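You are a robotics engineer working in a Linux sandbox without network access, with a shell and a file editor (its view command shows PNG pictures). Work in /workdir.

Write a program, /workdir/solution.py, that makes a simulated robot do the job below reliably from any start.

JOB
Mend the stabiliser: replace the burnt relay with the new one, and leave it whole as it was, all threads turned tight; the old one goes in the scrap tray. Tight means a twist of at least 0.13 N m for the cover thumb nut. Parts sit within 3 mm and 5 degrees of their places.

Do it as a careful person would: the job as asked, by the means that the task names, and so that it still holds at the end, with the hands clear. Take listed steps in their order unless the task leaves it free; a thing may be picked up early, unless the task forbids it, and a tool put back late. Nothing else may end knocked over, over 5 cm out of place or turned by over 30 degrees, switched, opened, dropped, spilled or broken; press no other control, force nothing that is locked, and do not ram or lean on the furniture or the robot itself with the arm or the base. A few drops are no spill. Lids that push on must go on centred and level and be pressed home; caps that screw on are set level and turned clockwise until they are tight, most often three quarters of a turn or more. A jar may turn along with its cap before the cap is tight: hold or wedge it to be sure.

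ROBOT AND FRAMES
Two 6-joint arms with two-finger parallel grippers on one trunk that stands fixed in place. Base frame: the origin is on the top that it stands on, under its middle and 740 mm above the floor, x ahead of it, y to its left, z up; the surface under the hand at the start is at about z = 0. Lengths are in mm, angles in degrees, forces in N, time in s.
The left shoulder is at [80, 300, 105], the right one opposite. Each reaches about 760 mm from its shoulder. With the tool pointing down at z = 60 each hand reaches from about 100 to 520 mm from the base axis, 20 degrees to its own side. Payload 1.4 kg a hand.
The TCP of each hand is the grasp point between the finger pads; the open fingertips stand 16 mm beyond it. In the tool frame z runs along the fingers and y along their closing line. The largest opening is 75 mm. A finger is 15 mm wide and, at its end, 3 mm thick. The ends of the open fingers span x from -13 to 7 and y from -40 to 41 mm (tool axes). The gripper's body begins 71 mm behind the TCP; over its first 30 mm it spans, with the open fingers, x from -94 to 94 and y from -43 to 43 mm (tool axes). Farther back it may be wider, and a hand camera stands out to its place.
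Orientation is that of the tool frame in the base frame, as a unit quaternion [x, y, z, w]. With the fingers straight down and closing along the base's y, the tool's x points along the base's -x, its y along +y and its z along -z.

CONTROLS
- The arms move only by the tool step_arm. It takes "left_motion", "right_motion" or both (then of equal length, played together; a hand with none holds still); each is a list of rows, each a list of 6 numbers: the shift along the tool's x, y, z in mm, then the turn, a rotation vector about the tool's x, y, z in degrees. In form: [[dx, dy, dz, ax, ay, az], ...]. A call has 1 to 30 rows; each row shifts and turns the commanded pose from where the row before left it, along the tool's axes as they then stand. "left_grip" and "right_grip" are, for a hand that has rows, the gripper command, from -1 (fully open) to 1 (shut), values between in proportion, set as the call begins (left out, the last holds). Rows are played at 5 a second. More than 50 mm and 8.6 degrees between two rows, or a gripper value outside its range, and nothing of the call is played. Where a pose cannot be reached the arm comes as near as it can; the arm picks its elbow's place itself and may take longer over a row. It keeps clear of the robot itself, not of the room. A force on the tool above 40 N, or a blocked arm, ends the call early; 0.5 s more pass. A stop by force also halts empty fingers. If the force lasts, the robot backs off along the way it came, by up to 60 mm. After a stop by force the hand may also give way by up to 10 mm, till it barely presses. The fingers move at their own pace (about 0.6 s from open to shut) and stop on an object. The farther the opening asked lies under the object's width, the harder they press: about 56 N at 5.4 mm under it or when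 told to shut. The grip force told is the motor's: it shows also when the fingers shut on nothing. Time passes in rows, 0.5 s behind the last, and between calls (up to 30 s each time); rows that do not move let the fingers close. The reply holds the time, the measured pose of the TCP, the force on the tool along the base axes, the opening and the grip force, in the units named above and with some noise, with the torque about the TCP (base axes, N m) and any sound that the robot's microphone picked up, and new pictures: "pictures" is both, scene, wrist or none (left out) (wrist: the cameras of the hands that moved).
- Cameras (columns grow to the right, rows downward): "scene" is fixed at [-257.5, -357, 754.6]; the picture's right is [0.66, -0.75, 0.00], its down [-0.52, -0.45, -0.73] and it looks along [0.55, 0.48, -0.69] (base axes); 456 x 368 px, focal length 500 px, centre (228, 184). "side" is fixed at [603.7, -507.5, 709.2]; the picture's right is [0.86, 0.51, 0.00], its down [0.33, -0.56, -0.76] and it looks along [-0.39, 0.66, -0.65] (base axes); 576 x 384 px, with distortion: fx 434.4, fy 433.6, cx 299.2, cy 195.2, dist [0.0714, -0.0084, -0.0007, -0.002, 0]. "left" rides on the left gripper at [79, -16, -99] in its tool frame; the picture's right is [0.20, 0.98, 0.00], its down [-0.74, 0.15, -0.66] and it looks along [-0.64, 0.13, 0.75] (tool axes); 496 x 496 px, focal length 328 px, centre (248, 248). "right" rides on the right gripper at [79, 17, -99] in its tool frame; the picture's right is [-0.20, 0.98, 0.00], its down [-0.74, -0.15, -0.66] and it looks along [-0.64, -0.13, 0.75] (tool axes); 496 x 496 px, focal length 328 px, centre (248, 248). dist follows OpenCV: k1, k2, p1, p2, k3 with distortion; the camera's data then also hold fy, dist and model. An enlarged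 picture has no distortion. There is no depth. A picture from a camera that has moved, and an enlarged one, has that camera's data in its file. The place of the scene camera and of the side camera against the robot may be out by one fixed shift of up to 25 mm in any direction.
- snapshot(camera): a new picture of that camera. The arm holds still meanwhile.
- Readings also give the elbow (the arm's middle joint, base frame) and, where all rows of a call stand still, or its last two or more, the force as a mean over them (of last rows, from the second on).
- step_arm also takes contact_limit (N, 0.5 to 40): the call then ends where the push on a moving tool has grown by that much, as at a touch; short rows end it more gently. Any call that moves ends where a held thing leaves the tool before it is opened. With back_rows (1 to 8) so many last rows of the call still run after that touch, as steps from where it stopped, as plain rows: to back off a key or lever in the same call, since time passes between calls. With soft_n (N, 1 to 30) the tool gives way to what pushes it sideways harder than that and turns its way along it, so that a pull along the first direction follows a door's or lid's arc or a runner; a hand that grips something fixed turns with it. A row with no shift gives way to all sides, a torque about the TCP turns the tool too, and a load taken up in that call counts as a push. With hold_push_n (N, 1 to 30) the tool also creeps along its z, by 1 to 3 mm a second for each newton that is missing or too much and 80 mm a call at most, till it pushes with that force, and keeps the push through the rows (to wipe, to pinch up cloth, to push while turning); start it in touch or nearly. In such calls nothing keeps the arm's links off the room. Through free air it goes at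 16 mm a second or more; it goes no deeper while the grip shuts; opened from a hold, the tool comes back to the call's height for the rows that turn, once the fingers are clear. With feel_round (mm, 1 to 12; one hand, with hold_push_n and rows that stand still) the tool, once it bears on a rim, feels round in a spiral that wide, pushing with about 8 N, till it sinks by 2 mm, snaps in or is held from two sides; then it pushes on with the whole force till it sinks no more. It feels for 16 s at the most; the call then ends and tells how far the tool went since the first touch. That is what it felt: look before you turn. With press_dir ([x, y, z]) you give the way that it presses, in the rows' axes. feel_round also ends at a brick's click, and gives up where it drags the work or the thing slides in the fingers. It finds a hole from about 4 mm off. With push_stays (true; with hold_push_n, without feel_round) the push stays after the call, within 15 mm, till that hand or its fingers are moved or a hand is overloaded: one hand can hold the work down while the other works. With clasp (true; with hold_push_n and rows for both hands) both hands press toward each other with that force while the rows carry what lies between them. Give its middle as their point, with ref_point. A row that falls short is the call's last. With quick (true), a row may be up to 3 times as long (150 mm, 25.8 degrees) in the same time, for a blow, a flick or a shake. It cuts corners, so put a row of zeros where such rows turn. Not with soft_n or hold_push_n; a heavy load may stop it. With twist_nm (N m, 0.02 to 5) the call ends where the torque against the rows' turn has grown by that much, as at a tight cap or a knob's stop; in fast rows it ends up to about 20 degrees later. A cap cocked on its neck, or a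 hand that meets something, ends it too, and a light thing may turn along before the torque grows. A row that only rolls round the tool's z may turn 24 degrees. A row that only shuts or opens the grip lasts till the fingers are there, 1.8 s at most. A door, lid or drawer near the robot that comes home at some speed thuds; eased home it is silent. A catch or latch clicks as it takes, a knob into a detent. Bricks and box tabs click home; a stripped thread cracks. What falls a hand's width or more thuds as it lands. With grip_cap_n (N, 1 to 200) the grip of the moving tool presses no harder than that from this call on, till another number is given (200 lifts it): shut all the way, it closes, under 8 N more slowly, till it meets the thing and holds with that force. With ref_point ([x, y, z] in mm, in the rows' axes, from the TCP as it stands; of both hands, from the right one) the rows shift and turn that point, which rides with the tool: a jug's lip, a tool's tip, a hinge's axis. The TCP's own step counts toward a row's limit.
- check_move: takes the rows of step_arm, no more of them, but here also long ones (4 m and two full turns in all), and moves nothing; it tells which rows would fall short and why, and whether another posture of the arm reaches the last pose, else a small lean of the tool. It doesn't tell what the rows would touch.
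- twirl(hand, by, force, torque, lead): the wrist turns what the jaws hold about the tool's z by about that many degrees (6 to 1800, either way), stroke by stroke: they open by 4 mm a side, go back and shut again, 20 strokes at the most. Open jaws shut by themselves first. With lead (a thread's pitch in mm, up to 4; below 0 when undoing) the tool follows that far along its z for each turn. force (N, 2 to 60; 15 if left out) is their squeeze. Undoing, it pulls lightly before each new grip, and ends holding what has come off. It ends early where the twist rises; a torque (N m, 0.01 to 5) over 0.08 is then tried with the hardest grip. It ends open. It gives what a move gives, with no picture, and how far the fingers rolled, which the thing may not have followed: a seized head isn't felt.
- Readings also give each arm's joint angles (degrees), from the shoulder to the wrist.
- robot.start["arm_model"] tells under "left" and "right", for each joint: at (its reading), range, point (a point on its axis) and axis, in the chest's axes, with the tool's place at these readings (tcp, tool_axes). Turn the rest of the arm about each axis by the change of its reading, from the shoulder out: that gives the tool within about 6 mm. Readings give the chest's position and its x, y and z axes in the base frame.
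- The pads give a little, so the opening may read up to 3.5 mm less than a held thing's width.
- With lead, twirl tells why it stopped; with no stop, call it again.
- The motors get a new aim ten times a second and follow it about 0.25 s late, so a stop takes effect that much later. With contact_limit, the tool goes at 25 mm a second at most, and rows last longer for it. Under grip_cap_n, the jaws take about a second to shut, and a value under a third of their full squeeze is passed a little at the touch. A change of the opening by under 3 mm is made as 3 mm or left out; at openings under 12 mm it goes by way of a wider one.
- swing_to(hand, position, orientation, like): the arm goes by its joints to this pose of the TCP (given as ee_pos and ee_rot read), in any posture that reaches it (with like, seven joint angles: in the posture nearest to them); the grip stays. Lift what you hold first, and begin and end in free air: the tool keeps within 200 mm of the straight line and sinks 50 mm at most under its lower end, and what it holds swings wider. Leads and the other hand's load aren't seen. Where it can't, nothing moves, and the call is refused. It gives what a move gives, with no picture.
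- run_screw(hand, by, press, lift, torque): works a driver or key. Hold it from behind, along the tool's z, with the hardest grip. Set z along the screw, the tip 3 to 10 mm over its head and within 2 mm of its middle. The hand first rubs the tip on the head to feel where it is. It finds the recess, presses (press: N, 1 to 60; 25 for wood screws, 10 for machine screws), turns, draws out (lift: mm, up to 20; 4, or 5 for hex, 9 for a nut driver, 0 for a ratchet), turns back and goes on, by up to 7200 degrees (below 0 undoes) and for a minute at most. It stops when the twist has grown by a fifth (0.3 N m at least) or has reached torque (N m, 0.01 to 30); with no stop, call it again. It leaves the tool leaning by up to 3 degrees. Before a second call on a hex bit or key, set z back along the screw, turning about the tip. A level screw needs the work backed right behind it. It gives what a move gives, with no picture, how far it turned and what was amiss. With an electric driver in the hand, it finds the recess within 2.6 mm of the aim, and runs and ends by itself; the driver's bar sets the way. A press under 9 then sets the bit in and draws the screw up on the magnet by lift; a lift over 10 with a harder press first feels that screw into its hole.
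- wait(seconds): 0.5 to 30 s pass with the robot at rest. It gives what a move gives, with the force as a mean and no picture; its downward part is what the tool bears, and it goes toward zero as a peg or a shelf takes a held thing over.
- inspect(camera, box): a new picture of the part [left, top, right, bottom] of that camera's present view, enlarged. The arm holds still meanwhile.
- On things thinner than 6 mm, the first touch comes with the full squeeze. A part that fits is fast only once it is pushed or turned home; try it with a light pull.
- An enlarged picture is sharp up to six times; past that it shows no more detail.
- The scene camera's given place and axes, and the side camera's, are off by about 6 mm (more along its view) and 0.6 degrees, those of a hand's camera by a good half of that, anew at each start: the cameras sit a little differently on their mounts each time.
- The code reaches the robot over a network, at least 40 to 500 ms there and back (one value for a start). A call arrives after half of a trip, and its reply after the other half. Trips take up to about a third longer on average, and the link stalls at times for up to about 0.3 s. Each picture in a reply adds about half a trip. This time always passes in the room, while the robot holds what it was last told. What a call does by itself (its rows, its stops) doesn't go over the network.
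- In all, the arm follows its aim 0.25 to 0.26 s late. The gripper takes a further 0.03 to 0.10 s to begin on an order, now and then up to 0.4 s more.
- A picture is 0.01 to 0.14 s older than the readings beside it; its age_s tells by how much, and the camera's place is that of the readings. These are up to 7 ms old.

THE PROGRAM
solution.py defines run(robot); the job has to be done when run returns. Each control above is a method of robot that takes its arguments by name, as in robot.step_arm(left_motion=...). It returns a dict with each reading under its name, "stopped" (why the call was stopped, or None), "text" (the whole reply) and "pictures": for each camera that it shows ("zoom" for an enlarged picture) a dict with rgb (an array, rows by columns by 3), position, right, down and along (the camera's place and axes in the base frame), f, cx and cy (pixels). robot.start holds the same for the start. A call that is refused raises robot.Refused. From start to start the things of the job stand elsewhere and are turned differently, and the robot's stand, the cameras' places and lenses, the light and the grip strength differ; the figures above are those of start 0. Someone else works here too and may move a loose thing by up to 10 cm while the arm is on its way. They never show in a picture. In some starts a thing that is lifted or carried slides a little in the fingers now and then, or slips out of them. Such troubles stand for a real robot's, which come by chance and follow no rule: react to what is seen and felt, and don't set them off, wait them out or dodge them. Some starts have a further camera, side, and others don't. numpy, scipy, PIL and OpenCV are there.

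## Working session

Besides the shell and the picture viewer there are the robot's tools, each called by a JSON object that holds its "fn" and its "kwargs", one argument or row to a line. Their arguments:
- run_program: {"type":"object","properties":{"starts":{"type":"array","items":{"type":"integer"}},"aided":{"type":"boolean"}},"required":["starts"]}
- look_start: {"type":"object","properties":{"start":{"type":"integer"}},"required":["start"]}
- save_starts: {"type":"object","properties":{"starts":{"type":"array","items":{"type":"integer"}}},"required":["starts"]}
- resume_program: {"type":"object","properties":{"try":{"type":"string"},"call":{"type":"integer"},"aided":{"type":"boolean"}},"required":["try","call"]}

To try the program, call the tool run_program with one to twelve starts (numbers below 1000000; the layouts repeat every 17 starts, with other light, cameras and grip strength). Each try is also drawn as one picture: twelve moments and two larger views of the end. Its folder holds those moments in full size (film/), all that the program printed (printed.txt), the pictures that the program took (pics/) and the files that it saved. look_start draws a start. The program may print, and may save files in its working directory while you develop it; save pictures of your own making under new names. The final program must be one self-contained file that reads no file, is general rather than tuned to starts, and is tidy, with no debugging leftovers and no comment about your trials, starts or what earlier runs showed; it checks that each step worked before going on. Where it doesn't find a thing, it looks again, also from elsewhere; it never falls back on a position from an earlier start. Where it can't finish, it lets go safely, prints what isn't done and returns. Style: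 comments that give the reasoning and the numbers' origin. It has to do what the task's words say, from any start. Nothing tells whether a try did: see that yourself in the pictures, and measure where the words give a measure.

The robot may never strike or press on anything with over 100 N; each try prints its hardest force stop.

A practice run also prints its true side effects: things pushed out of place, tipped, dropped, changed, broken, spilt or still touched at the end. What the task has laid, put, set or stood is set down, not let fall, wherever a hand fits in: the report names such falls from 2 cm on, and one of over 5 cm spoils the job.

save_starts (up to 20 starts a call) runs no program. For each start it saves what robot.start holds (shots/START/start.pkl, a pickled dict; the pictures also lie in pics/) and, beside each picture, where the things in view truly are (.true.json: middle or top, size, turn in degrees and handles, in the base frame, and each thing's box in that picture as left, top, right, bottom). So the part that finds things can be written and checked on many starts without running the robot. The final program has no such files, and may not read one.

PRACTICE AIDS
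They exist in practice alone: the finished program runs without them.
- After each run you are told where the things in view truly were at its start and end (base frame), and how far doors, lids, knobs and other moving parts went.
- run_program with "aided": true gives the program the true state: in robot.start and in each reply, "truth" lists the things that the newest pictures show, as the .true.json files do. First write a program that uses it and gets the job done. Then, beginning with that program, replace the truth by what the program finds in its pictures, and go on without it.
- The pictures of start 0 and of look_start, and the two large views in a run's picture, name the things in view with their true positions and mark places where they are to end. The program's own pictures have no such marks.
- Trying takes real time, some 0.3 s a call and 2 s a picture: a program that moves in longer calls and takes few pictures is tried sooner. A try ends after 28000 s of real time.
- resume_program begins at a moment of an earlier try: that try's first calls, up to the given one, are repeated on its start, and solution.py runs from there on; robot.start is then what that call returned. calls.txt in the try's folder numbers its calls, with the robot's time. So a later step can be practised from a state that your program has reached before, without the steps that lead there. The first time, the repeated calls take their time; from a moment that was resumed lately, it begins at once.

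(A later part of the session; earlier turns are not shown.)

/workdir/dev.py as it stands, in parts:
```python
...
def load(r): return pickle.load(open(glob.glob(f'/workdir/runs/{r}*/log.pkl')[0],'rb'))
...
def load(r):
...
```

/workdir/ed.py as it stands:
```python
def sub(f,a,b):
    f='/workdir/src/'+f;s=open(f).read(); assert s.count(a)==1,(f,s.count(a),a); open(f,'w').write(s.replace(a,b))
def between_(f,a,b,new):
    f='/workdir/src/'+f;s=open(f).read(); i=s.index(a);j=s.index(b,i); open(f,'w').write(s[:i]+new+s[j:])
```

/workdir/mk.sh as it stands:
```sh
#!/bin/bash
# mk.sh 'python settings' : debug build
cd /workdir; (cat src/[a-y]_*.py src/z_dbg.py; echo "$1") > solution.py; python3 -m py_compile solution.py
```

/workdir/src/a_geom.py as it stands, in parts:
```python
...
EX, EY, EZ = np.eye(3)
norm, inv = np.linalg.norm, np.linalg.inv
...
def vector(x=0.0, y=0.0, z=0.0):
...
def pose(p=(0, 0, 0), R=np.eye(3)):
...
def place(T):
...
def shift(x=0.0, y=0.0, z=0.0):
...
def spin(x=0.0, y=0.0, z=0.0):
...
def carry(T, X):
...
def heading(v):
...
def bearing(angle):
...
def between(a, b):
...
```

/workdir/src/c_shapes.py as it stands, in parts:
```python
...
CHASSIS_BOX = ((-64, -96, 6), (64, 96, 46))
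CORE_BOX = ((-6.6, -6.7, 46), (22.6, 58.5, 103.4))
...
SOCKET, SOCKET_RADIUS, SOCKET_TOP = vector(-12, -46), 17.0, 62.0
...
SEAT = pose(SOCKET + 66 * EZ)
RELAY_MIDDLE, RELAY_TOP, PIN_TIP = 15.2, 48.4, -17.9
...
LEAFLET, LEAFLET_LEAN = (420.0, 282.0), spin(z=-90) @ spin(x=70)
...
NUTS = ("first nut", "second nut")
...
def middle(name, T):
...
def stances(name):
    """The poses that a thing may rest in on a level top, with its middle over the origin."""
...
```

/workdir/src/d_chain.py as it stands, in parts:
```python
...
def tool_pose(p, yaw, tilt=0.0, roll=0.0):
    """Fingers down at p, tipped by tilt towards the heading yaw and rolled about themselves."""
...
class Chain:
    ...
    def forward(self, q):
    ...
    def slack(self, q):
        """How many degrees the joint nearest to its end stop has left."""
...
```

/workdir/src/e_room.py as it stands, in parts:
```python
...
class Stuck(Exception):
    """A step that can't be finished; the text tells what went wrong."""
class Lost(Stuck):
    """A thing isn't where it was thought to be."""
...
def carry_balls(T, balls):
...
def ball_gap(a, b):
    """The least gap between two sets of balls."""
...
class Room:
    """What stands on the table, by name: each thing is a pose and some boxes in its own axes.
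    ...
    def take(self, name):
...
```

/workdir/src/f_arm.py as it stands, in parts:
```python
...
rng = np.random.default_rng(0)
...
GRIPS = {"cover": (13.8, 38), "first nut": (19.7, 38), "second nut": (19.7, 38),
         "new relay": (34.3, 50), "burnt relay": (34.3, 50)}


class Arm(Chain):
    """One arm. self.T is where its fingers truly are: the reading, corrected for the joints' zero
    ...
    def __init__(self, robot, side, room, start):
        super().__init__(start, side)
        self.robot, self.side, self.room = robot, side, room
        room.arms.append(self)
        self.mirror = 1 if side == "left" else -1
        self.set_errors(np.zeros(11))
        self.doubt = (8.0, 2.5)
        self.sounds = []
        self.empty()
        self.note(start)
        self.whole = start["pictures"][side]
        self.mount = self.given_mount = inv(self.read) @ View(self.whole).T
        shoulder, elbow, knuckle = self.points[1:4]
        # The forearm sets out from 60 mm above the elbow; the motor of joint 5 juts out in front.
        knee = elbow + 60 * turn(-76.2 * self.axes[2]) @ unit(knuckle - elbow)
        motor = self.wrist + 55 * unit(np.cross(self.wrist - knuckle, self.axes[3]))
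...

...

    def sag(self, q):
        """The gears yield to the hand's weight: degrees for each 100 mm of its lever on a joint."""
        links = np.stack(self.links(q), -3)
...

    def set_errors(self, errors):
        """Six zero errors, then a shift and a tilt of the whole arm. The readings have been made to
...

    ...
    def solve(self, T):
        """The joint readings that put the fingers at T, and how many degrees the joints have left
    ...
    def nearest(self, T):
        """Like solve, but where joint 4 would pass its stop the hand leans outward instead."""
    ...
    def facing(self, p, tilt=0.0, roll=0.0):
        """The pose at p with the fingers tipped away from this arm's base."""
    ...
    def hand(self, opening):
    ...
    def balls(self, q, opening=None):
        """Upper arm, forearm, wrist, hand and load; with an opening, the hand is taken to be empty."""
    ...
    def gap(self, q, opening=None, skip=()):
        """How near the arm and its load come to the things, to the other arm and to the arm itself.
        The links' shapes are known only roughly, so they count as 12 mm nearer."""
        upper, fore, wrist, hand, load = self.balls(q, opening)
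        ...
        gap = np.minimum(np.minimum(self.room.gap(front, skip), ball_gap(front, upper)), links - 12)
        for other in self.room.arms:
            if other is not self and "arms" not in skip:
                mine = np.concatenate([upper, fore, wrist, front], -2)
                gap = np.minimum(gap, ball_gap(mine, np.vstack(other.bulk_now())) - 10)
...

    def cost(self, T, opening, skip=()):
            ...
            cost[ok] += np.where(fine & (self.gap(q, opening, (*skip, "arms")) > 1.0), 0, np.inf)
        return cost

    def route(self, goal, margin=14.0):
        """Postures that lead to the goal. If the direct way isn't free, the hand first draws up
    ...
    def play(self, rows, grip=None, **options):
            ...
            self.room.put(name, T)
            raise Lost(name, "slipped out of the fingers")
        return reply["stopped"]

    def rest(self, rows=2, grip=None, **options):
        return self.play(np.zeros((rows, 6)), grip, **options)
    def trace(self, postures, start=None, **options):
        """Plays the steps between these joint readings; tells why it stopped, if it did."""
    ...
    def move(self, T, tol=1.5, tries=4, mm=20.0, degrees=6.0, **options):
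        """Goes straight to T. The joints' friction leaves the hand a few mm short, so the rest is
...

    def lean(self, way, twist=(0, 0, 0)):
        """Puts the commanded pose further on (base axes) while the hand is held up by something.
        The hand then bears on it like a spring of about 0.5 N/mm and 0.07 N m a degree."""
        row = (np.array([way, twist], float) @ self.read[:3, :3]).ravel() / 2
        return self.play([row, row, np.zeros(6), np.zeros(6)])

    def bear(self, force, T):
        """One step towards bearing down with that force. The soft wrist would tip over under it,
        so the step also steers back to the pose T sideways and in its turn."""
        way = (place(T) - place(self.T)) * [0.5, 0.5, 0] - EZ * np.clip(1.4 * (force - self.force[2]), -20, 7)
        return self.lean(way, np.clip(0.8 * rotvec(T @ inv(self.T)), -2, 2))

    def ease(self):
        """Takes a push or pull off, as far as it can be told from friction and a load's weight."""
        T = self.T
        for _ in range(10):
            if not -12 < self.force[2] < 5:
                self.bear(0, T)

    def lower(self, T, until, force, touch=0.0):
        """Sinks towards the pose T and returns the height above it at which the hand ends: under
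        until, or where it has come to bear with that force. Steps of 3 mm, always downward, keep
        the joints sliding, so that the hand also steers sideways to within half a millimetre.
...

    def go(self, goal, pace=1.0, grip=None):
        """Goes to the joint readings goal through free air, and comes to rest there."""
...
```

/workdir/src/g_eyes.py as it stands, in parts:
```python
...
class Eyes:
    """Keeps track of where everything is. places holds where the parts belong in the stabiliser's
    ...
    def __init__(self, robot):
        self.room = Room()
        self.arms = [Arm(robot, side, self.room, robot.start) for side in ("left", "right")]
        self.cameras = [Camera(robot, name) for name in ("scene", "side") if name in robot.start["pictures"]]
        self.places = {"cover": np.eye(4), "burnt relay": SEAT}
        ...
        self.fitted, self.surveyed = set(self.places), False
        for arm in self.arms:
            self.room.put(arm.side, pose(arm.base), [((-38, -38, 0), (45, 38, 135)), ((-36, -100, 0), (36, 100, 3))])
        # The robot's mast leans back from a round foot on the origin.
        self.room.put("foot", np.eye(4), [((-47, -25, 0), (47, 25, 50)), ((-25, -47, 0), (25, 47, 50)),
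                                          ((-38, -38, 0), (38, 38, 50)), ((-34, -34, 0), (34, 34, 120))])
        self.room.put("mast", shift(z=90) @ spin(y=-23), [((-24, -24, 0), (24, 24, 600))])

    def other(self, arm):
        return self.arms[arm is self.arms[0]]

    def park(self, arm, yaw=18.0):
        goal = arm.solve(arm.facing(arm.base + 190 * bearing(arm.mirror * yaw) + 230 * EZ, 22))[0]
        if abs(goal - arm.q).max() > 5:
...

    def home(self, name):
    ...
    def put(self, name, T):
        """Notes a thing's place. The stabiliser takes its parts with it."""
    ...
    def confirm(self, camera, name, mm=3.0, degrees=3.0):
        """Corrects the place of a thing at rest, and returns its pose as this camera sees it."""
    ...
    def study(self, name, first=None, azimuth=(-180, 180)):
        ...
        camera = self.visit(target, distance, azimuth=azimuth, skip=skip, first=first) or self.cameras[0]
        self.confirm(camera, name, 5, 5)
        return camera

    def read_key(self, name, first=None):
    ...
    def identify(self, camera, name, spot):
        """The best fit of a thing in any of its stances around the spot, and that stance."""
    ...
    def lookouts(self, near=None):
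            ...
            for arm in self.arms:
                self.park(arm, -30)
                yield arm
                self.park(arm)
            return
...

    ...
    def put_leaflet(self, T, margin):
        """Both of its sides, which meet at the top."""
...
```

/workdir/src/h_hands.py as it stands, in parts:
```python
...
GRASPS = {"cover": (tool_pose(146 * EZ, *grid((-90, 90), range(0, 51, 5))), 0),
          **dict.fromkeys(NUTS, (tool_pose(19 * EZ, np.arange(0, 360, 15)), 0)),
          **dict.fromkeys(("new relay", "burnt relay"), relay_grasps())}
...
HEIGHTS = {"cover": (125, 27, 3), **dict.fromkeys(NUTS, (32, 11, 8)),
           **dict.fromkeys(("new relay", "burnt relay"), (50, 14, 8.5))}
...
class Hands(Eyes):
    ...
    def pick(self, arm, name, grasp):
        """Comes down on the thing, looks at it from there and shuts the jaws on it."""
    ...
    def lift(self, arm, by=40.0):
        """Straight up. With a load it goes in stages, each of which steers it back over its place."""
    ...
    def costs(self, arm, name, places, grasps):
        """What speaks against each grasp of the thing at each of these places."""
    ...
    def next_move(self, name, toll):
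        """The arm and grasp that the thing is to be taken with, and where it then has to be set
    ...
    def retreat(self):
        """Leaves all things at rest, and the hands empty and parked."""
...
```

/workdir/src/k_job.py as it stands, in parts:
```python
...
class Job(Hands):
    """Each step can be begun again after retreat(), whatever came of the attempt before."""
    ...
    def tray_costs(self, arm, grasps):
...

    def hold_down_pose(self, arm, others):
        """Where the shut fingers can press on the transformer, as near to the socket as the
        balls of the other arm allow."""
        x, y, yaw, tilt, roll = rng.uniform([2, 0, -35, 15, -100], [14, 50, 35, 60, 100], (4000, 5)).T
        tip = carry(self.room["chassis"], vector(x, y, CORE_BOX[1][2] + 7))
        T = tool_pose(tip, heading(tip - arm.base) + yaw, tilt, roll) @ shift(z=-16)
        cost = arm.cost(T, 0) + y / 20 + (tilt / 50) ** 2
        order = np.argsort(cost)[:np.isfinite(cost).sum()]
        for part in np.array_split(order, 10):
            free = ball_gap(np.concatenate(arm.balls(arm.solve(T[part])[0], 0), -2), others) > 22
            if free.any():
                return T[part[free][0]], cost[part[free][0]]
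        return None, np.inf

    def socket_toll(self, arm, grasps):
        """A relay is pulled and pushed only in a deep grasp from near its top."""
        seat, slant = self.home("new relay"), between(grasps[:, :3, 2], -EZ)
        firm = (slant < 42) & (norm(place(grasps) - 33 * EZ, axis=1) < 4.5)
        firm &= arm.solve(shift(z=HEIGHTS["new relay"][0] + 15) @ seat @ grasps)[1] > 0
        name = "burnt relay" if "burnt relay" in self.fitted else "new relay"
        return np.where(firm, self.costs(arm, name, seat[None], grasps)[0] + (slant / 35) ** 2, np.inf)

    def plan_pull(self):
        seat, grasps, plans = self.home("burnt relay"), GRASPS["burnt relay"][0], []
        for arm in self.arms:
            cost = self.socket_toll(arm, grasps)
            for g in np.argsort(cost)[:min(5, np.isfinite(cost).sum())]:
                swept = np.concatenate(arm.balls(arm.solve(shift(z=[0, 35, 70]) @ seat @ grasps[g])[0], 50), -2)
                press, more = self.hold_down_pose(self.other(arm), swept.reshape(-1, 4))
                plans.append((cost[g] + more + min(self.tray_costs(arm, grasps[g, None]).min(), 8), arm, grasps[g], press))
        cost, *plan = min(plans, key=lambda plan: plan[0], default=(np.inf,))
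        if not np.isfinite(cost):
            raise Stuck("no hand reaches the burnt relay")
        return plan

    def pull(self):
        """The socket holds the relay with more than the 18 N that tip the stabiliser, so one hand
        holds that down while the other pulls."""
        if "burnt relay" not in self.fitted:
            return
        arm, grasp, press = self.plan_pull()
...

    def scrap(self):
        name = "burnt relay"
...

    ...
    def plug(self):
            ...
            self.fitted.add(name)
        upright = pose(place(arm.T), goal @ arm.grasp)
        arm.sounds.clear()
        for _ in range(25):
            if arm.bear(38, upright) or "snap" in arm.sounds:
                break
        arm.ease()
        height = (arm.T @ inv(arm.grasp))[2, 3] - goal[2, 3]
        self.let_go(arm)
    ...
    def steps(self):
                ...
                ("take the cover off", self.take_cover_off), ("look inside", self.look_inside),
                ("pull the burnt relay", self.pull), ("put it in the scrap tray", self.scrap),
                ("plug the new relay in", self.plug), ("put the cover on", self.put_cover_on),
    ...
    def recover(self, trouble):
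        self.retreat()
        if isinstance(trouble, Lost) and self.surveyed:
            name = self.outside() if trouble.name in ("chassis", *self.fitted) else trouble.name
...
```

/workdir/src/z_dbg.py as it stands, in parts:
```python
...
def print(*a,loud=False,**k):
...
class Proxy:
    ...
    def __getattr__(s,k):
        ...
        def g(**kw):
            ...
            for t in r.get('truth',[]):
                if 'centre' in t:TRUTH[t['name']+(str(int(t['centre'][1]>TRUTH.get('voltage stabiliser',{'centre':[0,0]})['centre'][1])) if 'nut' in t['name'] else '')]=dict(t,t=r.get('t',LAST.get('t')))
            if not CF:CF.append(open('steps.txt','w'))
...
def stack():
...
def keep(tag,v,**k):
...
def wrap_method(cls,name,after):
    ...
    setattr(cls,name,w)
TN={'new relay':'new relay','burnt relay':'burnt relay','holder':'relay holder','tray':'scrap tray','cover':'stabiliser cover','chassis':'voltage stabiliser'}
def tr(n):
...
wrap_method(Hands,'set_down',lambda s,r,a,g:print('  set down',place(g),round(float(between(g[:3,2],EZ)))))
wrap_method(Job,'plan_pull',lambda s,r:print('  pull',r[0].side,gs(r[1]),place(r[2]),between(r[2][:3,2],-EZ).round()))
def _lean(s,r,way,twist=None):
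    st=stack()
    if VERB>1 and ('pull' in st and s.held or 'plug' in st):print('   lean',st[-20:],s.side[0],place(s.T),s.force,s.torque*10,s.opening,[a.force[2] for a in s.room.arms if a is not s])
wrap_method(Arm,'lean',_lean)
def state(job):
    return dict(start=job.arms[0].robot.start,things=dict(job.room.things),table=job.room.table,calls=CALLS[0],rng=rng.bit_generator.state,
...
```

View /workdir/v/a.png

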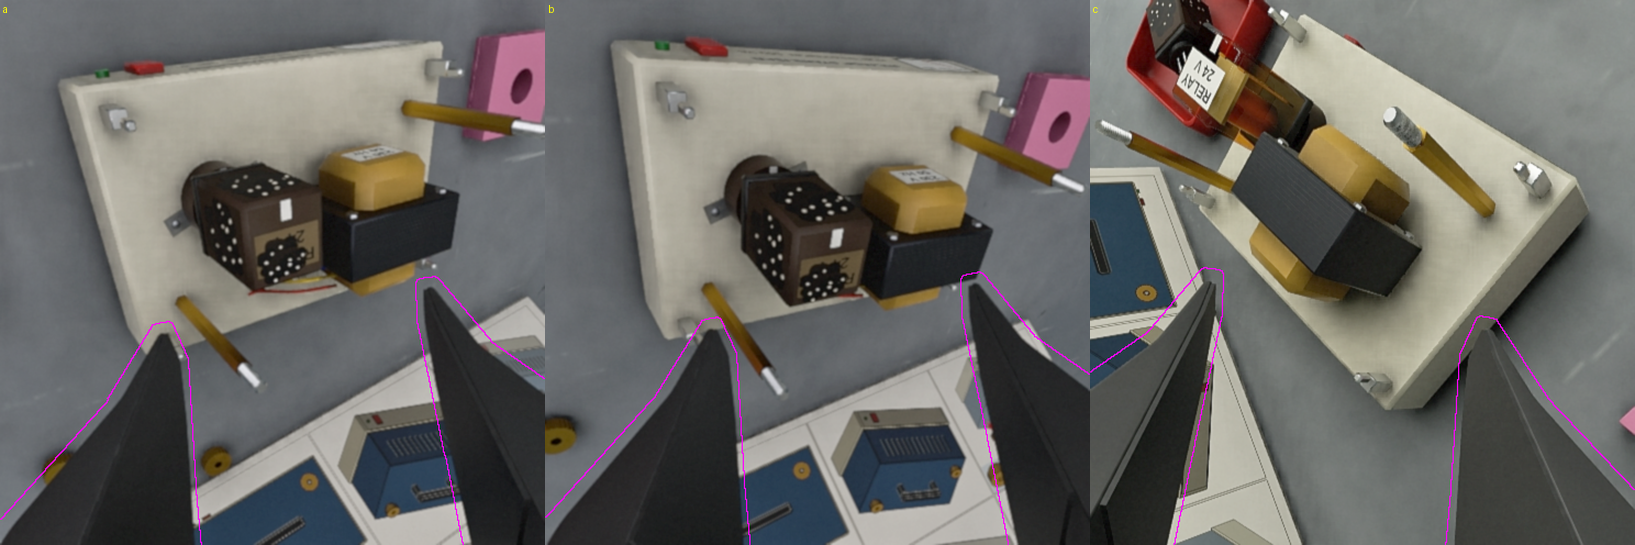

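```bash
cd /workdir && python3 - <<'E'
from ed import *
between_('f_arm.py','    def sag(self, q):','    def set_errors','''    def levers(self, q, point=(0, 0, 0)):
        """For each joint, how a point in the tool's axes shifts (in m) and turns when the joint
        turns by a radian. That is also the joint's share in a force and a torque at the point."""
        links = np.stack(self.links(q), -3)
        points, axes = (np.einsum("...jab,jb->...ja", links[..., :3, :3], v) for v in (self.points, self.axes))
        way = carry(links[..., 5:, :, :] @ self.tool, point) - points - place(links)
        return np.concatenate([np.cross(axes, way) / 1000, axes], -1)

    def sag(self, q):
        """The gears yield to the hand's weight: degrees for each metre of its lever on a joint."""
        return self.levers(q, (-44, 0, -110))[..., 2] * [0, -1.8, 0, -4.4, -7.7, 0]

    def strength(self, q):
        """The most that the hand can push up or down with. The command may lead it by about
        90 mm, and a force of 40 N would stop it."""
        return np.minimum(0.09 / (self.levers(q)[..., 2] ** 2 / STIFFNESS).sum(-1), 36)

''')
sub('f_arm.py','''         "new relay": (34.3, 50), "burnt relay": (34.3, 50)}
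''','''         "new relay": (34.3, 50), "burnt relay": (34.3, 50)}
# The joints follow their command like springs of so many N m a radian.
STIFFNESS = np.array([80, 80, 80, 10, 10, 10])
''')
between_('f_arm.py','    def lean(self, way','    def lower(','''    def lean(self, way, twist=(0, 0, 0)):
        """Puts the commanded pose further on (base axes) while the hand is held up by something."""
        row = (np.array([way, twist], float) @ self.read[:3, :3]).ravel() / 2
        return self.play([row, row, np.zeros(6), np.zeros(6)])

    def bear(self, force, most=8.0, twist=(0, 0, 0)):
        """One step towards bearing straight down with that force, or pulling up if it is below 0.
        Each joint's spring is wound up by its share, so the soft wrist doesn't tip over. Half of
        any side load is taken off with it, which would make a fingertip slide or a plug jam."""
        felt = np.r_[self.force, self.torque]
        change = 0.5 * (np.r_[0, 0, 0, twist] - felt)
        change[2] = np.clip(force - felt[2], -most, most)
        wound = [self.q - np.degrees(self.levers(self.q) @ wrench / STIFFNESS) for wrench in (felt, felt + change)]
        return self.trace([wound[0]] + [wound[1]] * 3)

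    def ease(self):
        """Takes a push or pull off, as far as it can be told from friction and a load's weight."""
        for _ in range(6):
            if not -12 < self.force[2] < 6:
                self.bear(0, 12)

''')
sub('f_arm.py','''        for other in self.room.arms:
            if other is not self and "arms" not in skip:
                mine =''','''        read = carry_balls(self.forward(q), self.hand(self.opening if opening is None else opening))
        gap = np.minimum(gap, self.body.gap(read, ("table",)) + 2)
        for other in self.room.arms:
            if other is not self and "arms" not in skip:
                mine =''')
sub('f_arm.py','''        The links' shapes are known only roughly, so they count as 12 mm nearer."""''','''        The links' shapes are known only roughly, so they count as 12 mm nearer. The robot keeps
        the hand off its own body by its readings, which may be 30 mm off; so they count too."""''')
sub('f_arm.py','''        self.sounds = []
''','''        self.sounds, self.mishaps = [], np.zeros((0, 6))
        self.body = Room()
        self.body.things.update(room.things)
        self.body.put(side, pose(self.base), [((-50, -55, 0), (58, 55, 135))])
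''')
sub('f_arm.py','''        return cost

    def route''','''        # Where something went wrong before, another posture is tried if there is one.
        return cost + 5 * np.exp(-(norm(self.solve(T)[0][..., None, :] - self.mishaps, axis=-1) / 25) ** 2).sum(-1)

    def route''')
sub('f_arm.py','''            raise Lost(name, "slipped out of the fingers")
''','''            raise Lost(name, "slipped out of the fingers")
        if "would meet the robot's body" in reply["text"]:
            raise Stuck(f"the {self.side} arm would meet the robot's body")
''')
sub('g_eyes.py','''        self.arms = [Arm(robot, side, self.room, robot.start) for side in ("left", "right")]
''','''        # The robot's mast leans back from a round foot on the origin.
        self.room.put("foot", np.eye(4), [((-47, -25, 0), (47, 25, 50)), ((-25, -47, 0), (25, 47, 50)),
                                          ((-38, -38, 0), (38, 38, 50)), ((-34, -34, 0), (34, 34, 120))])
        self.room.put("mast", shift(z=90) @ spin(y=-23), [((-24, -24, 0), (24, 24, 600))])
        self.arms = [Arm(robot, side, self.room, robot.start) for side in ("left", "right")]
''')
between_('g_eyes.py','''((-36, -100, 0), (36, 100, 3))])
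        # The robot''','\n    def other','''((-36, -100, 0), (36, 100, 3))])
''')
sub('k_job.py','''        self.retreat()
        if isinstance''','''        for arm in self.arms:
            arm.mishaps = np.vstack([arm.mishaps, arm.q])
        self.retreat()
        if isinstance''')
E
cat > x/bench.py <<'E'
from dev import *
import pickle,json,time
def job_for(n,seed=0,opened=True):
    S=pickle.load(open(f'shots/{n}/start.pkl','rb'))
    class R: start=S
    j=Job(R);r=np.random.default_rng(seed);t={}
    for f in glob.glob(f'shots/{n}/pics/*.true.json'):
        for x in json.load(open(f))['things']:t[x['name']]=x
    P=lambda k,dy=90:shift(*t[k]['centre'][:2])@spin(z=t[k]['yaw']+dy)
    j.put('chassis',P('voltage stabiliser'))
    j.put('tray',P('scrap tray'));j.put('holder',P('relay holder') if 'relay holder' in t else j.room['chassis']@shift(-30,200))
    j.put_leaflet(P('leaflet')@shift(-96.5)@LEAFLET_LEAN,6)
    REL={0:(359,175,20),1:(7,127,-131),2:(22,-100,-1),3:(355,173,133),4:(314,220,80),5:(327,178,161),6:(44,100,-78),7:(229,220,128),8:(329,-51,-89),9:(303,280,1),10:(263,338,153),11:(109,83,164),12:(104,117,0),13:(284,257,-14),14:(321,210,156),15:(131,231,-5),16:(94,168,178)}[n]
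    j.put('new relay',shift(*REL[:2])@spin(z=REL[2]-90)@stances('new relay')[0])
    j.surveyed=True
    for a in j.arms:
        if seed:a.set_errors(r.normal(size=11)*[0.5, 0.5, 0.5, 2, 1.5, 2.5, 1.2, 1.2, 1.2, 0.25, 0.4])
        a.q=a.solve(a.facing(a.base + 190 * bearing(a.mirror * 18) + 230 * EZ, 22))[0];a.read=a.forward(a.q)
    if opened:
        for k in('cover',*NUTS):j.fitted.discard(k);j.room.take(k)
        j.places['new relay']=SEAT
    return j,t
def gs(g):return f'b{between(g[:3,2],-EZ):.0f} {place(g).round()}'
E
cat > x/b1.py <<'E'
exec(open('x/bench.py').read())
st=pickle.load(open(glob.glob('runs/032_start1*/states.pkl')[0],'rb'))[9-1]
j,t=job_for(1);print(j.room['new relay'],j.room['leaflet'],st['things']['leaflet'][0],j.room['tray'],st['things']['tray'][0])
for n in(0,1,2,8):
    j,t=job_for(n);seat=j.home('burnt relay');G=GRASPS['burnt relay'][0]
    for arm in j.arms:
        cost=j.socket_toll(arm,G);h=j.other(arm)
        for g in np.argsort(cost)[:min(6,np.isfinite(cost).sum())]:
            swept=np.concatenate(arm.balls(arm.solve(shift(z=[0,35,70])@seat@G[g])[0],50),-2).reshape(-1,4)
            res=[]
            for lo,hi,z in(([2,0],[14,50],103.4),([-54,-70],[-36,60],46)):
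                x,y,yaw,tilt,roll=rng.uniform([*lo,-70,0,-110],[*hi,70,70,110],(6000,5)).T
                tip=carry(j.room['chassis'],vector(x,y,z+7));T=tool_pose(tip,heading(tip-h.base)+yaw,tilt,roll)@shift(z=-16)
                c=h.cost(T,0);q=h.solve(T)[0];F=np.minimum(h.strength(q)*.85,28)+4
                cap=np.minimum((2700+F*(96-y))/142,(1920+F*(64-x))/76)
                o=np.argsort(-cap+c);o=o[np.isfinite(c[o])]
                if not len(o):res.append(None);continue
                free=ball_gap(np.concatenate(h.balls(q[o],0),-2),swept)>22
                if free.any():k=o[free][0];res.append(f'cap {cap[k]:.0f} F {F[k]-4:.0f} at {x[k]:.0f},{y[k]:.0f} yaw {yaw[k]:.0f} tilt {tilt[k]:.0f}')
                else:res.append(None)
            print(n,arm.side,gs(G[g]),f'cost {cost[g]:.1f} str {arm.strength(arm.solve(seat@G[g])[0]):.0f}',res)
E
python3 -c "exec(open('x/b1.py').read())"
```

```text
[[ -0.75  -0.    -0.66  16.97]
 [  0.66  -0.    -0.75 138.47]
 [  0.    -1.     0.    17.5 ]
 [  0.     0.     0.     1.  ]] [[ -0.24   0.33  -0.91 376.37]
 [ -0.97  -0.08   0.23 -24.65]
 [  0.     0.94   0.34   0.  ]
 [  0.     0.     0.     1.  ]] [[ -0.24   0.33  -0.91 377.44]
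 [ -0.97  -0.08   0.22 -25.37]
 [ -0.     0.94   0.34   2.33]
 [  0.     0.     0.     1.  ]] [[   1.    0.    0.  188.]
 [   0.    1.    0. -170.]
 [   0.    0.    1.    0.]
 [   0.    0.    0.    1.]] [[   1.      0.01    0.    192.69]
 [  -0.01    1.      0.   -171.45]
 [   0.      0.      1.      0.  ]
 [   0.      0.      0.      1.  ]]
0 left b20 [-2.  0. 34.] cost 0.9 str 34 [None, 'cap 31 F 20 at -51,24 yaw -67 tilt 59']
0 left b10 [-1.  0. 34.] cost 1.0 str 29 [None, 'cap 28 F 17 at -47,36 yaw -70 tilt 68']
0 left b20 [-2.  0. 34.] cost 1.0 str 26 [None, None]
0 left b10 [-1.  0. 34.] cost 1.1 str 36 [None, 'cap 40 F 23 at -42,-14 yaw -63 tilt 51']
0 left b20 [ 0.  2. 34.] cost 1.2 str 32 [None, 'cap 46 F 21 at -54,-61 yaw -25 tilt 56']
0 left b30 [-2.  0. 33.] cost 1.2 str 31 [None, 'cap 29 F 21 at -43,38 yaw -66 tilt 56']
0 right b10 [-0. -1. 34.] cost 0.5 str 36 ['cap 32 F 20 at 14,16 yaw -37 tilt 69', 'cap 46 F 20 at -52,-65 yaw 63 tilt 56']
0 right b20 [-2.  0. 34.] cost 0.8 str 36 ['cap 33 F 21 at 11,16 yaw -51 tilt 54', 'cap 32 F 14 at -51,-6 yaw 10 tilt 66']
0 right b20 [-0. -2. 34.] cost 0.9 str 36 ['cap 34 F 19 at 13,1 yaw -51 tilt 69', 'cap 44 F 19 at -49,-58 yaw 67 tilt 57']
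0 right b10 [-1.  0. 34.] cost 1.1 str 36 ['cap 32 F 20 at 11,17 yaw -42 tilt 51', 'cap 42 F 17 at -41,-59 yaw 69 tilt 69']
0 right b30 [-2.  0. 33.] cost 1.2 str 36 ['cap 34 F 21 at 11,11 yaw -46 tilt 54', 'cap 28 F 12 at -50,14 yaw 1 tilt 54']
0 right b20 [-2.  0. 34.] cost 1.2 str 30 ['cap 37 F 28 at 6,16 yaw -56 tilt 28', 'cap 24 F 13 at -51,55 yaw 21 tilt 56']
1 left b10 [-1.  0. 34.] cost 0.7 str 36 [None, None]
1 left b0 [ 0. -0. 34.] cost 0.8 str 36 [None, None]
1 left b20 [-2.  0. 34.] cost 0.9 str 36 [None, None]
1 left b20 [-2.  0. 34.] cost 0.9 str 32 [None, None]
1 left b10 [-1.  0. 34.] cost 1.1 str 36 [None, None]
1 left b20 [ 0.  2. 34.] cost 1.1 str 36 [None, 'cap 32 F 20 at -49,23 yaw -67 tilt 43']
1 right b10 [-0. -1. 34.] cost 0.5 str 36 ['cap 33 F 21 at 8,19 yaw -45 tilt 67', 'cap 35 F 25 at -52,18 yaw 31 tilt 62']
1 right b10 [-1.  0. 34.] cost 0.7 str 34 ['cap 39 F 27 at 13,4 yaw -55 tilt 49', 'cap 24 F 15 at -46,58 yaw 24 tilt 56']
1 right b0 [ 0. -0. 34.] cost 0.8 str 36 ['cap 37 F 27 at 6,13 yaw -50 tilt 49', 'cap 35 F 25 at -50,16 yaw 28 tilt 66']
1 right b20 [-2.  0. 34.] cost 0.9 str 30 ['cap 39 F 26 at 13,2 yaw -49 tilt 47', 'cap 26 F 12 at -50,31 yaw -13 tilt 47']
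1 right b20 [-2.  0. 34.] cost 0.9 str 36 ['cap 35 F 25 at 4,16 yaw -44 tilt 50', 'cap 31 F 24 at -51,32 yaw 46 tilt 60']
1 right b20 [-0. -2. 34.] cost 0.9 str 36 ['cap 35 F 22 at 12,6 yaw -39 tilt 67', 'cap 37 F 22 at -45,-1 yaw 25 tilt 59']
2 left b20 [ 0.  2. 34.] cost 1.2 str 24 [None, 'cap 43 F 24 at -50,-24 yaw -24 tilt 60']
2 left b30 [-3.  0. 33.] cost 1.3 str 19 [None, None]
2 left b40 [-3.  0. 33.] cost 1.8 str 17 [None, None]
2 left b40 [-3.  0. 33.] cost 1.9 str 22 [None, None]
2 right b0 [-0. -0. 34.] cost 0.5 str 36 ['cap 27 F 17 at 4,40 yaw -39 tilt 65', 'cap 39 F 15 at -46,-58 yaw 50 tilt 61']
2 right b10 [-0. -1. 34.] cost 0.5 str 36 ['cap 29 F 16 at 12,26 yaw -51 tilt 63', 'cap 40 F 14 at -53,-68 yaw 41 tilt 64']
2 right b20 [-2.  0. 34.] cost 0.8 str 36 ['cap 30 F 17 at 6,17 yaw -56 tilt 57', 'cap 29 F 10 at -44,-5 yaw 7 tilt 62']
2 right b20 [-0. -2. 34.] cost 1.0 str 36 ['cap 32 F 16 at 13,3 yaw -49 tilt 70', 'cap 39 F 15 at -51,-53 yaw 52 tilt 61']
2 right b10 [-1.  0. 34.] cost 1.0 str 36 ['cap 30 F 16 at 5,18 yaw -47 tilt 59', 'cap 31 F 9 at -53,-31 yaw 2 tilt 65']
2 right b30 [-2.  0. 33.] cost 1.2 str 36 ['cap 31 F 16 at 9,12 yaw -46 tilt 56', 'cap 27 F 12 at -38,22 yaw 11 tilt 65']
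8 left b10 [-1.  0. 34.] cost 0.7 str 32 [None, None]
8 left b0 [ 0. -0. 34.] cost 0.7 str 36 [None, None]
8 left b20 [-2.  0. 34.] cost 0.9 str 29 [None, None]
8 left b20 [-2.  0. 34.] cost 0.9 str 36 [None, None]
8 left b10 [-1.  0. 34.] cost 1.1 str 36 [None, None]
8 left b20 [ 0.  2. 34.] cost 1.1 str 34 [None, 'cap 26 F 20 at -41,54 yaw -67 tilt 50']
8 right b10 [-0. -1. 34.] cost 0.5 str 36 ['cap 32 F 20 at 3,18 yaw -48 tilt 68', 'cap 29 F 15 at -46,22 yaw 9 tilt 61']
8 right b0 [-0. -0. 34.] cost 0.5 str 36 ['cap 29 F 21 at 8,38 yaw -33 tilt 66', 'cap 29 F 20 at -40,39 yaw 19 tilt 64']
8 right b10 [-1.  0. 34.] cost 0.7 str 36 ['cap 37 F 25 at 11,8 yaw -53 tilt 37', 'cap 27 F 14 at -52,32 yaw 7 tilt 58']
8 right b20 [-2.  0. 34.] cost 0.9 str 36 ['cap 33 F 20 at 12,15 yaw -35 tilt 48', 'cap 30 F 16 at -41,18 yaw 13 tilt 59']
8 right b20 [-2.  0. 34.] cost 0.9 str 34 ['cap 38 F 28 at 6,11 yaw -50 tilt 35', 'cap 26 F 15 at -54,42 yaw 6 tilt 51']
8 right b0 [ 0. -0. 34.] cost 0.9 str 36 ['cap 36 F 25 at 13,16 yaw -45 tilt 43', 'cap 28 F 14 at -52,21 yaw 6 tilt 50']
```

```bash
cd /workdir && python3 - <<'E'
from ed import *
between_('f_arm.py','        wound = [self.q','    def ease','''        return self.trace([self.wound(self.q, felt)] + [self.wound(self.q, felt + change)] * 3)

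''')
sub('f_arm.py','''    def strength(self, q):''','''    def wound(self, q, wrench):
        """The command under which the arm holds the posture q against a force and a torque."""
        return q - np.degrees(self.levers(q) @ wrench / STIFFNESS)

    def strength(self, q):''')
between_('k_job.py','    def hold_down_pose','    def scrap','''    def hold_down_pose(self, arm, others):
        """Where the shut fingers can press on the transformer or on the bare strip before it, clear
        of the other arm's balls, so that the stabiliser stands the hardest pull. By itself it tips
        over its far end at 2.7 N m and over its back at 1.9 N m."""
        low = np.array([(2, 0, CORE_BOX[1][2], -70, 0, -110), (-52, -65, CHASSIS_BOX[1][2], -70, 0, -110)] * 4000)
        x, y, z, yaw, tilt, roll = (low + rng.uniform(0, 1, low.shape) * [12, 50, 0, 140, 65, 220]).T
        y[1::2] += rng.uniform(0, 50, 4000)
        tip = carry(self.room["chassis"], vector(x, y, z + 8))
        T = tool_pose(tip, heading(tip - arm.base) + yaw, tilt, roll) @ shift(z=-16)
        q = arm.solve(T)[0]
        force = np.minimum(0.85 * arm.strength(q), 24)
        stands = np.minimum((2700 + force * (96 - y)) / (96 - SOCKET[1]), (1900 + force * (64 - x)) / (64 - SOCKET[0]))
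        cost = arm.cost(T, 0) + np.maximum(36 - stands, 0) / 3 + (tilt / 60) ** 2
        order = np.argsort(cost)[:np.isfinite(cost).sum()]
        for part in np.array_split(order, 20):
            free = part[ball_gap(np.concatenate(arm.balls(q[part], 0), -2), others) > 22]
            if len(free):
                return cost[free[0]], T[free[0]], force[free[0]]
        return np.inf, None, None

    def socket_toll(self, arm, grasps):
        """A relay is pulled and pushed only in a deep grasp from near its top, by a strong arm."""
        seat, slant = self.home("new relay"), between(grasps[:, :3, 2], -EZ)
        firm = (slant < 42) & (norm(place(grasps) - 33 * EZ, axis=1) < 4.5)
        firm &= arm.solve(shift(z=HEIGHTS["new relay"][0] + 15) @ seat @ grasps)[1] > 0
        name = "burnt relay" if "burnt relay" in self.fitted else "new relay"
        weak = (36 - arm.strength(arm.solve(seat @ grasps)[0])) / 2
        return np.where(firm, self.costs(arm, name, seat[None], grasps)[0] + (slant / 35) ** 2 + weak, np.inf)

    def plan_pull(self):
        """The arm that pulls, its grasp, and the pose and force with which the other holds down."""
        seat, grasps, plans = self.home("burnt relay"), GRASPS["burnt relay"][0], []
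        for arm in self.arms:
            cost = self.socket_toll(arm, grasps)
            for g in np.argsort(cost)[:min(5, np.isfinite(cost).sum())]:
                # When the relay comes free, the arm springs up to its command.
                q = arm.solve(seat @ grasps[g])[0]
                leap = np.linspace(q, arm.wound(q, [0, 0, -arm.strength(q), 0, 0, 0]), 4)
                more, *press = self.hold_down_pose(self.other(arm), np.concatenate(arm.balls(leap, 40), -2).reshape(-1, 4))
                more += min(self.tray_costs(arm, grasps[g, None]).min(), 8) / 2
                more += 3 * (arm.slack(leap[-1]) < 0) + 10 * (arm.gap(leap, 40, ("burnt relay", "arms")).min() < 2)
                plans.append((cost[g] + more, arm, grasps[g], *press))
        cost, *plan = min(plans, key=lambda plan: plan[0], default=(np.inf,))
        if not np.isfinite(cost):
            raise Stuck("no hand reaches the burnt relay")
        return plan

    def pull(self):
        """The socket holds the relay with more than the 18 N that tip the stabiliser, so one hand
        holds that down while the other pulls."""
        if "burnt relay" not in self.fitted:
            return
        arm, grasp, press, force = self.plan_pull()
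        helper = self.other(arm)
        self.pick(arm, "burnt relay", grasp)
        helper.go(helper.nearest(shift(z=25) @ press), grip=0)
        helper.move(shift(z=5) @ press, tries=2)
        helper.lower(press, -15, 3, 5)
        start = arm.T
        for n in range(24):
            for _ in range(4):
                if helper.force[2] < force - 2.5:
                    helper.bear(force)
            # The pull grows slowly, so that the leap is no larger than it has to be. At the most
            # that the arm may pull, it rocks the plug as well.
            arm.bear(-36, 7 if arm.force[2] > -10 else 2.5, 0.5 * bearing(90 * n) * (n > 14))
            risen = arm.T[2, 3] - start[2, 3]
            if risen > 14 and arm.force[2] > -10:
                break
            if risen > 20 or n == 23:
                raise Stuck("the burnt relay doesn't come out")
        self.fitted.discard("burnt relay")
        helper.ease()
        self.lift(helper, 30)
        arm.move(shift(z=max(risen, HEIGHTS["burnt relay"][0])) @ start, tries=1)
        self.park(helper)

''')
between_('k_job.py','        upright = pose(place(arm.T)','        arm.ease()\n        height','''        arm.sounds.clear()
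        for _ in range(14):
            if arm.bear(44, 4) or "snap" in arm.sounds:
                break
''')
sub('g_eyes.py','''        self.confirm(camera, name, 5, 5)
        return camera
''','''        if "relay" in name and self.room[name][2, 2] < 0.9:
            # From afar, a lying relay's ends and sides are easily taken for each other.
            centre = carry(self.room[name], RELAY_MIDDLE * EZ)
            fit, guess = self.identify(camera, name, centre - middle(name, stances(name)[0])[2] * EZ)
            if fit.merit > 0.5:
                self.put(name, guess)
        self.confirm(camera, name, 5, 5)
        return camera
''')
sub('g_eyes.py','''    def park(self, arm, yaw=18.0):
        goal = arm.solve(arm.facing(arm.base + 190 * bearing(arm.mirror * yaw) + 230 * EZ, 22))[0]''','''    def park(self, arm, yaw=18.0, tilt=22.0):
        goal = arm.solve(arm.facing(arm.base + 190 * bearing(arm.mirror * yaw) + 230 * EZ, tilt))[0]''')
sub('z_dbg.py','''place(r[2]),between(r[2][:3,2],-EZ).round()))''','''carry(inv(s.room['chassis'])@r[2],16*EZ),between(r[2][:3,2],-EZ).round(),round(r[3])))''')
sub('z_dbg.py','''def _lean(s,r,way,twist=None):''','''def _lean(s,r,*a):''')
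sub('z_dbg.py','''if VERB>1 and ('pull' in st and s.held or 'plug' in st):print('   lean',''','''if VERB>1:print('   bear',''')
sub('z_dbg.py','''[a.force[2] for a in s.room.arms if a is not s])
wrap_method(Arm,'lean',_lean)''','''np.array([a.force[2] for a in s.room.arms if a is not s]))
wrap_method(Arm,'bear',_lean)''')
E
cat > x/b2.py <<'E'
exec(open('x/bench.py').read())
for n in(0,1,2,8,16):
  for seed in(1,2):
    j,t=job_for(n,seed);t0=time.time();r=j.plan_pull();print(n,r[0].side,gs(r[1]),carry(inv(j.room['chassis'])@r[2],16*EZ),between(r[2][:3,2],-EZ).round(),round(r[3]),f'{time.time()-t0:.1f}s')
E
python3 -c "exec(open('x/b2.py').read())"
cat > x/b3.py <<'E'
exec(open('x/bench.py').read())
for n in range(17):
  o=[]
  for seed in(1,2,3):
    j,t=job_for(n,seed);t0=time.time();j.fitted.discard('burnt relay');j.room.take('burnt relay')
    try:r=j.next_move('new relay',j.socket_toll);o.append(f"{r[0].side[0]} {gs(r[1])} -> {None if r[2] is None else place(r[2]).round()} {time.time()-t0:.0f}s")
    except Stuck as e:o.append('NONE')
  print(n,*o,sep=' | ',flush=True)
E
python3 -c "exec(open('x/b3.py').read())"
```

```text
0 right b20 [-0. -2. 34.] [-46.35 -43.86  54.  ] 62.0 20 7.3s
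0 right b20 [-0. -2. 34.] [-50.51 -26.68  54.  ] 57.0 20 7.4s
1 right b10 [-1.  0. 34.] [ 11.62  16.74 111.4 ] 38.0 24 7.1s
1 right b20 [-2.  0. 34.] [  4.74  17.95 111.4 ] 47.0 24 7.4s
2 right b10 [-0. -1. 34.] [-51.01 -45.72  54.  ] 59.0 16 5.6s
2 right b0 [-0. -0. 34.] [-50.75 -44.69  54.  ] 54.0 16 4.5s
8 right b10 [-1.  0. 34.] [  5.41  15.89 111.4 ] 43.0 23 7.2s
8 right b10 [-1.  0. 34.] [  7.73  19.75 111.4 ] 42.0 24 8.0s
16 right b20 [-0. -2. 34.] [-51.43 -51.12  54.  ] 55.0 16 5.4s
16 right b10 [-0. -1. 34.] [-46.35 -49.64  54.  ] 60.0 15 4.7s
0 | l b90 [-0. -5. 29.] -> [305. 336.  17.] 1s | l b90 [-0. -5. 29.] -> [305. 336.  17.] 1s | l b90 [-0. -5. 29.] -> [305. 336.  17.] 1s
1 | r b80 [-0. -5. 30.] -> [ 200. -365.   17.] 1s | r b80 [-0. -5. 30.] -> [ 200. -365.   17.] 1s | l b120 [-0. -4. 26.] -> [310. 438.  17.] 1s
2 | l b60 [-0. -4. 32.] -> [223. 110.  24.] 0s | l b60 [-0. -4. 32.] -> [223. 110.  24.] 0s | l b60 [-0. -4. 32.] -> [223. 110.  24.] 0s
3 | l b50 [-0. -4. 32.] -> [223. 210.  24.] 0s | l b50 [-0. -4. 32.] -> [223. 210.  24.] 0s | l b50 [-0. -4. 32.] -> [223. 210.  24.] 0s
4 | l b90 [-0. -5. 29.] -> [310. 338.  17.] 1s | l b90 [-0. -5. 29.] -> [310. 338.  17.] 1s | l b90 [-0. -5. 29.] -> [310. 338.  17.] 1s
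5 | l b50 [-0. -4. 32.] -> [223. 210.  24.] 0s | l b50 [-0. -4. 32.] -> [223. 210.  24.] 0s | l b50 [-0. -4. 32.] -> [223. 210.  24.] 0s
6 | r b90 [ -0. -22.  26.] -> [ 405. -336.   17.] 1s | r b90 [ -0. -22.  26.] -> [ 405. -336.   17.] 1s | l b130 [-0. -4. 26.] -> [200. 265.  17.] 1s
7 | l b90 [-0. -5. 29.] -> [300. 235.  17.] 2s | l b50 [-0. -4. 19.] -> [223. 110.  24.] 0s | l b90 [-0. -5. 29.] -> [300. 235.  17.] 2s
8 | r b50 [ -0. -10.  34.] -> [173. 210.  24.] 0s | r b50 [ -0. -10.  34.] -> [173. 210.  24.] 0s | r b50 [ -0. -10.  34.] -> [173. 210.  24.] 0s
9 | l b90 [-0. -5. 29.] -> [305. 336.  17.] 2s | l b90 [-0. -5. 29.] -> [305. 336.  17.] 2s | l b90 [-0. -5. 29.] -> [305. 336.  17.] 2s
10 | l b50 [-0. -4. 32.] -> [173. 260.  24.] 0s | l b50 [-0. -4. 32.] -> [173. 260.  24.] 0s | l b50 [-0. -4. 32.] -> [173. 260.  24.] 0s
11 | l b50 [ -0. -10.  34.] -> [223. 110.  24.] 0s | l b50 [ -0. -10.  34.] -> [223. 110.  24.] 0s | l b50 [ -0. -10.  34.] -> [223. 110.  24.] 0s
12 | l b100 [-0. -5. 28.] -> [310. 338.  17.] 2s | l b100 [-0. -5. 28.] -> [305. 336.  17.] 2s | l b100 [-0. -5. 28.] -> [305. 336.  17.] 2s
13 | l b110 [-0. -5. 27.] -> [213. 442.  17.] 1s | l b110 [-0. -5. 27.] -> [213. 442.  17.] 1s | l b110 [-0. -5. 27.] -> [213. 442.  17.] 1s
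14 | l b50 [-0. -4. 32.] -> [223. 210.  24.] 0s | l b50 [-0. -4. 32.] -> [223. 210.  24.] 0s | l b50 [-0. -4. 32.] -> [223. 210.  24.] 0s
15 | l b60 [ -0. -11.  32.] -> [223. 210.  24.] 0s | l b60 [ -0. -11.  32.] -> [223. 210.  24.] 0s | l b60 [ -0. -11.  32.] -> [223. 210.  24.] 0s
16 | l b90 [ -0. -22.  26.] -> [200. 235.  17.] 1s | l b100 [ -0. -22.  22.] -> [205. 236.  17.] 1s | l b90 [ -0. -22.  26.] -> [200. 235.  17.] 2s
```

```bash
cd /workdir && python3 - <<'E'
from ed import *
sub('g_eyes.py','''                self.park(arm, -30)
                yield arm
''','''                for yaw, tilt in (-30, 22), (-25, 50):
                    self.park(arm, yaw, tilt)
                    yield arm
''')
s=open('src/z_dbg.py').read()
s=s.replace("def state(job):","""_fl=Eyes.find_leaflet
def _fl2(s,views):
    for v in views:keep('leaflet0',v)
    return _fl(s,views)
Eyes.find_leaflet=_fl2
def state(job):""")
open('src/z_dbg.py','w').write(s)
E
./mk.sh 'STOP=2'
```

```text
(no output)
```

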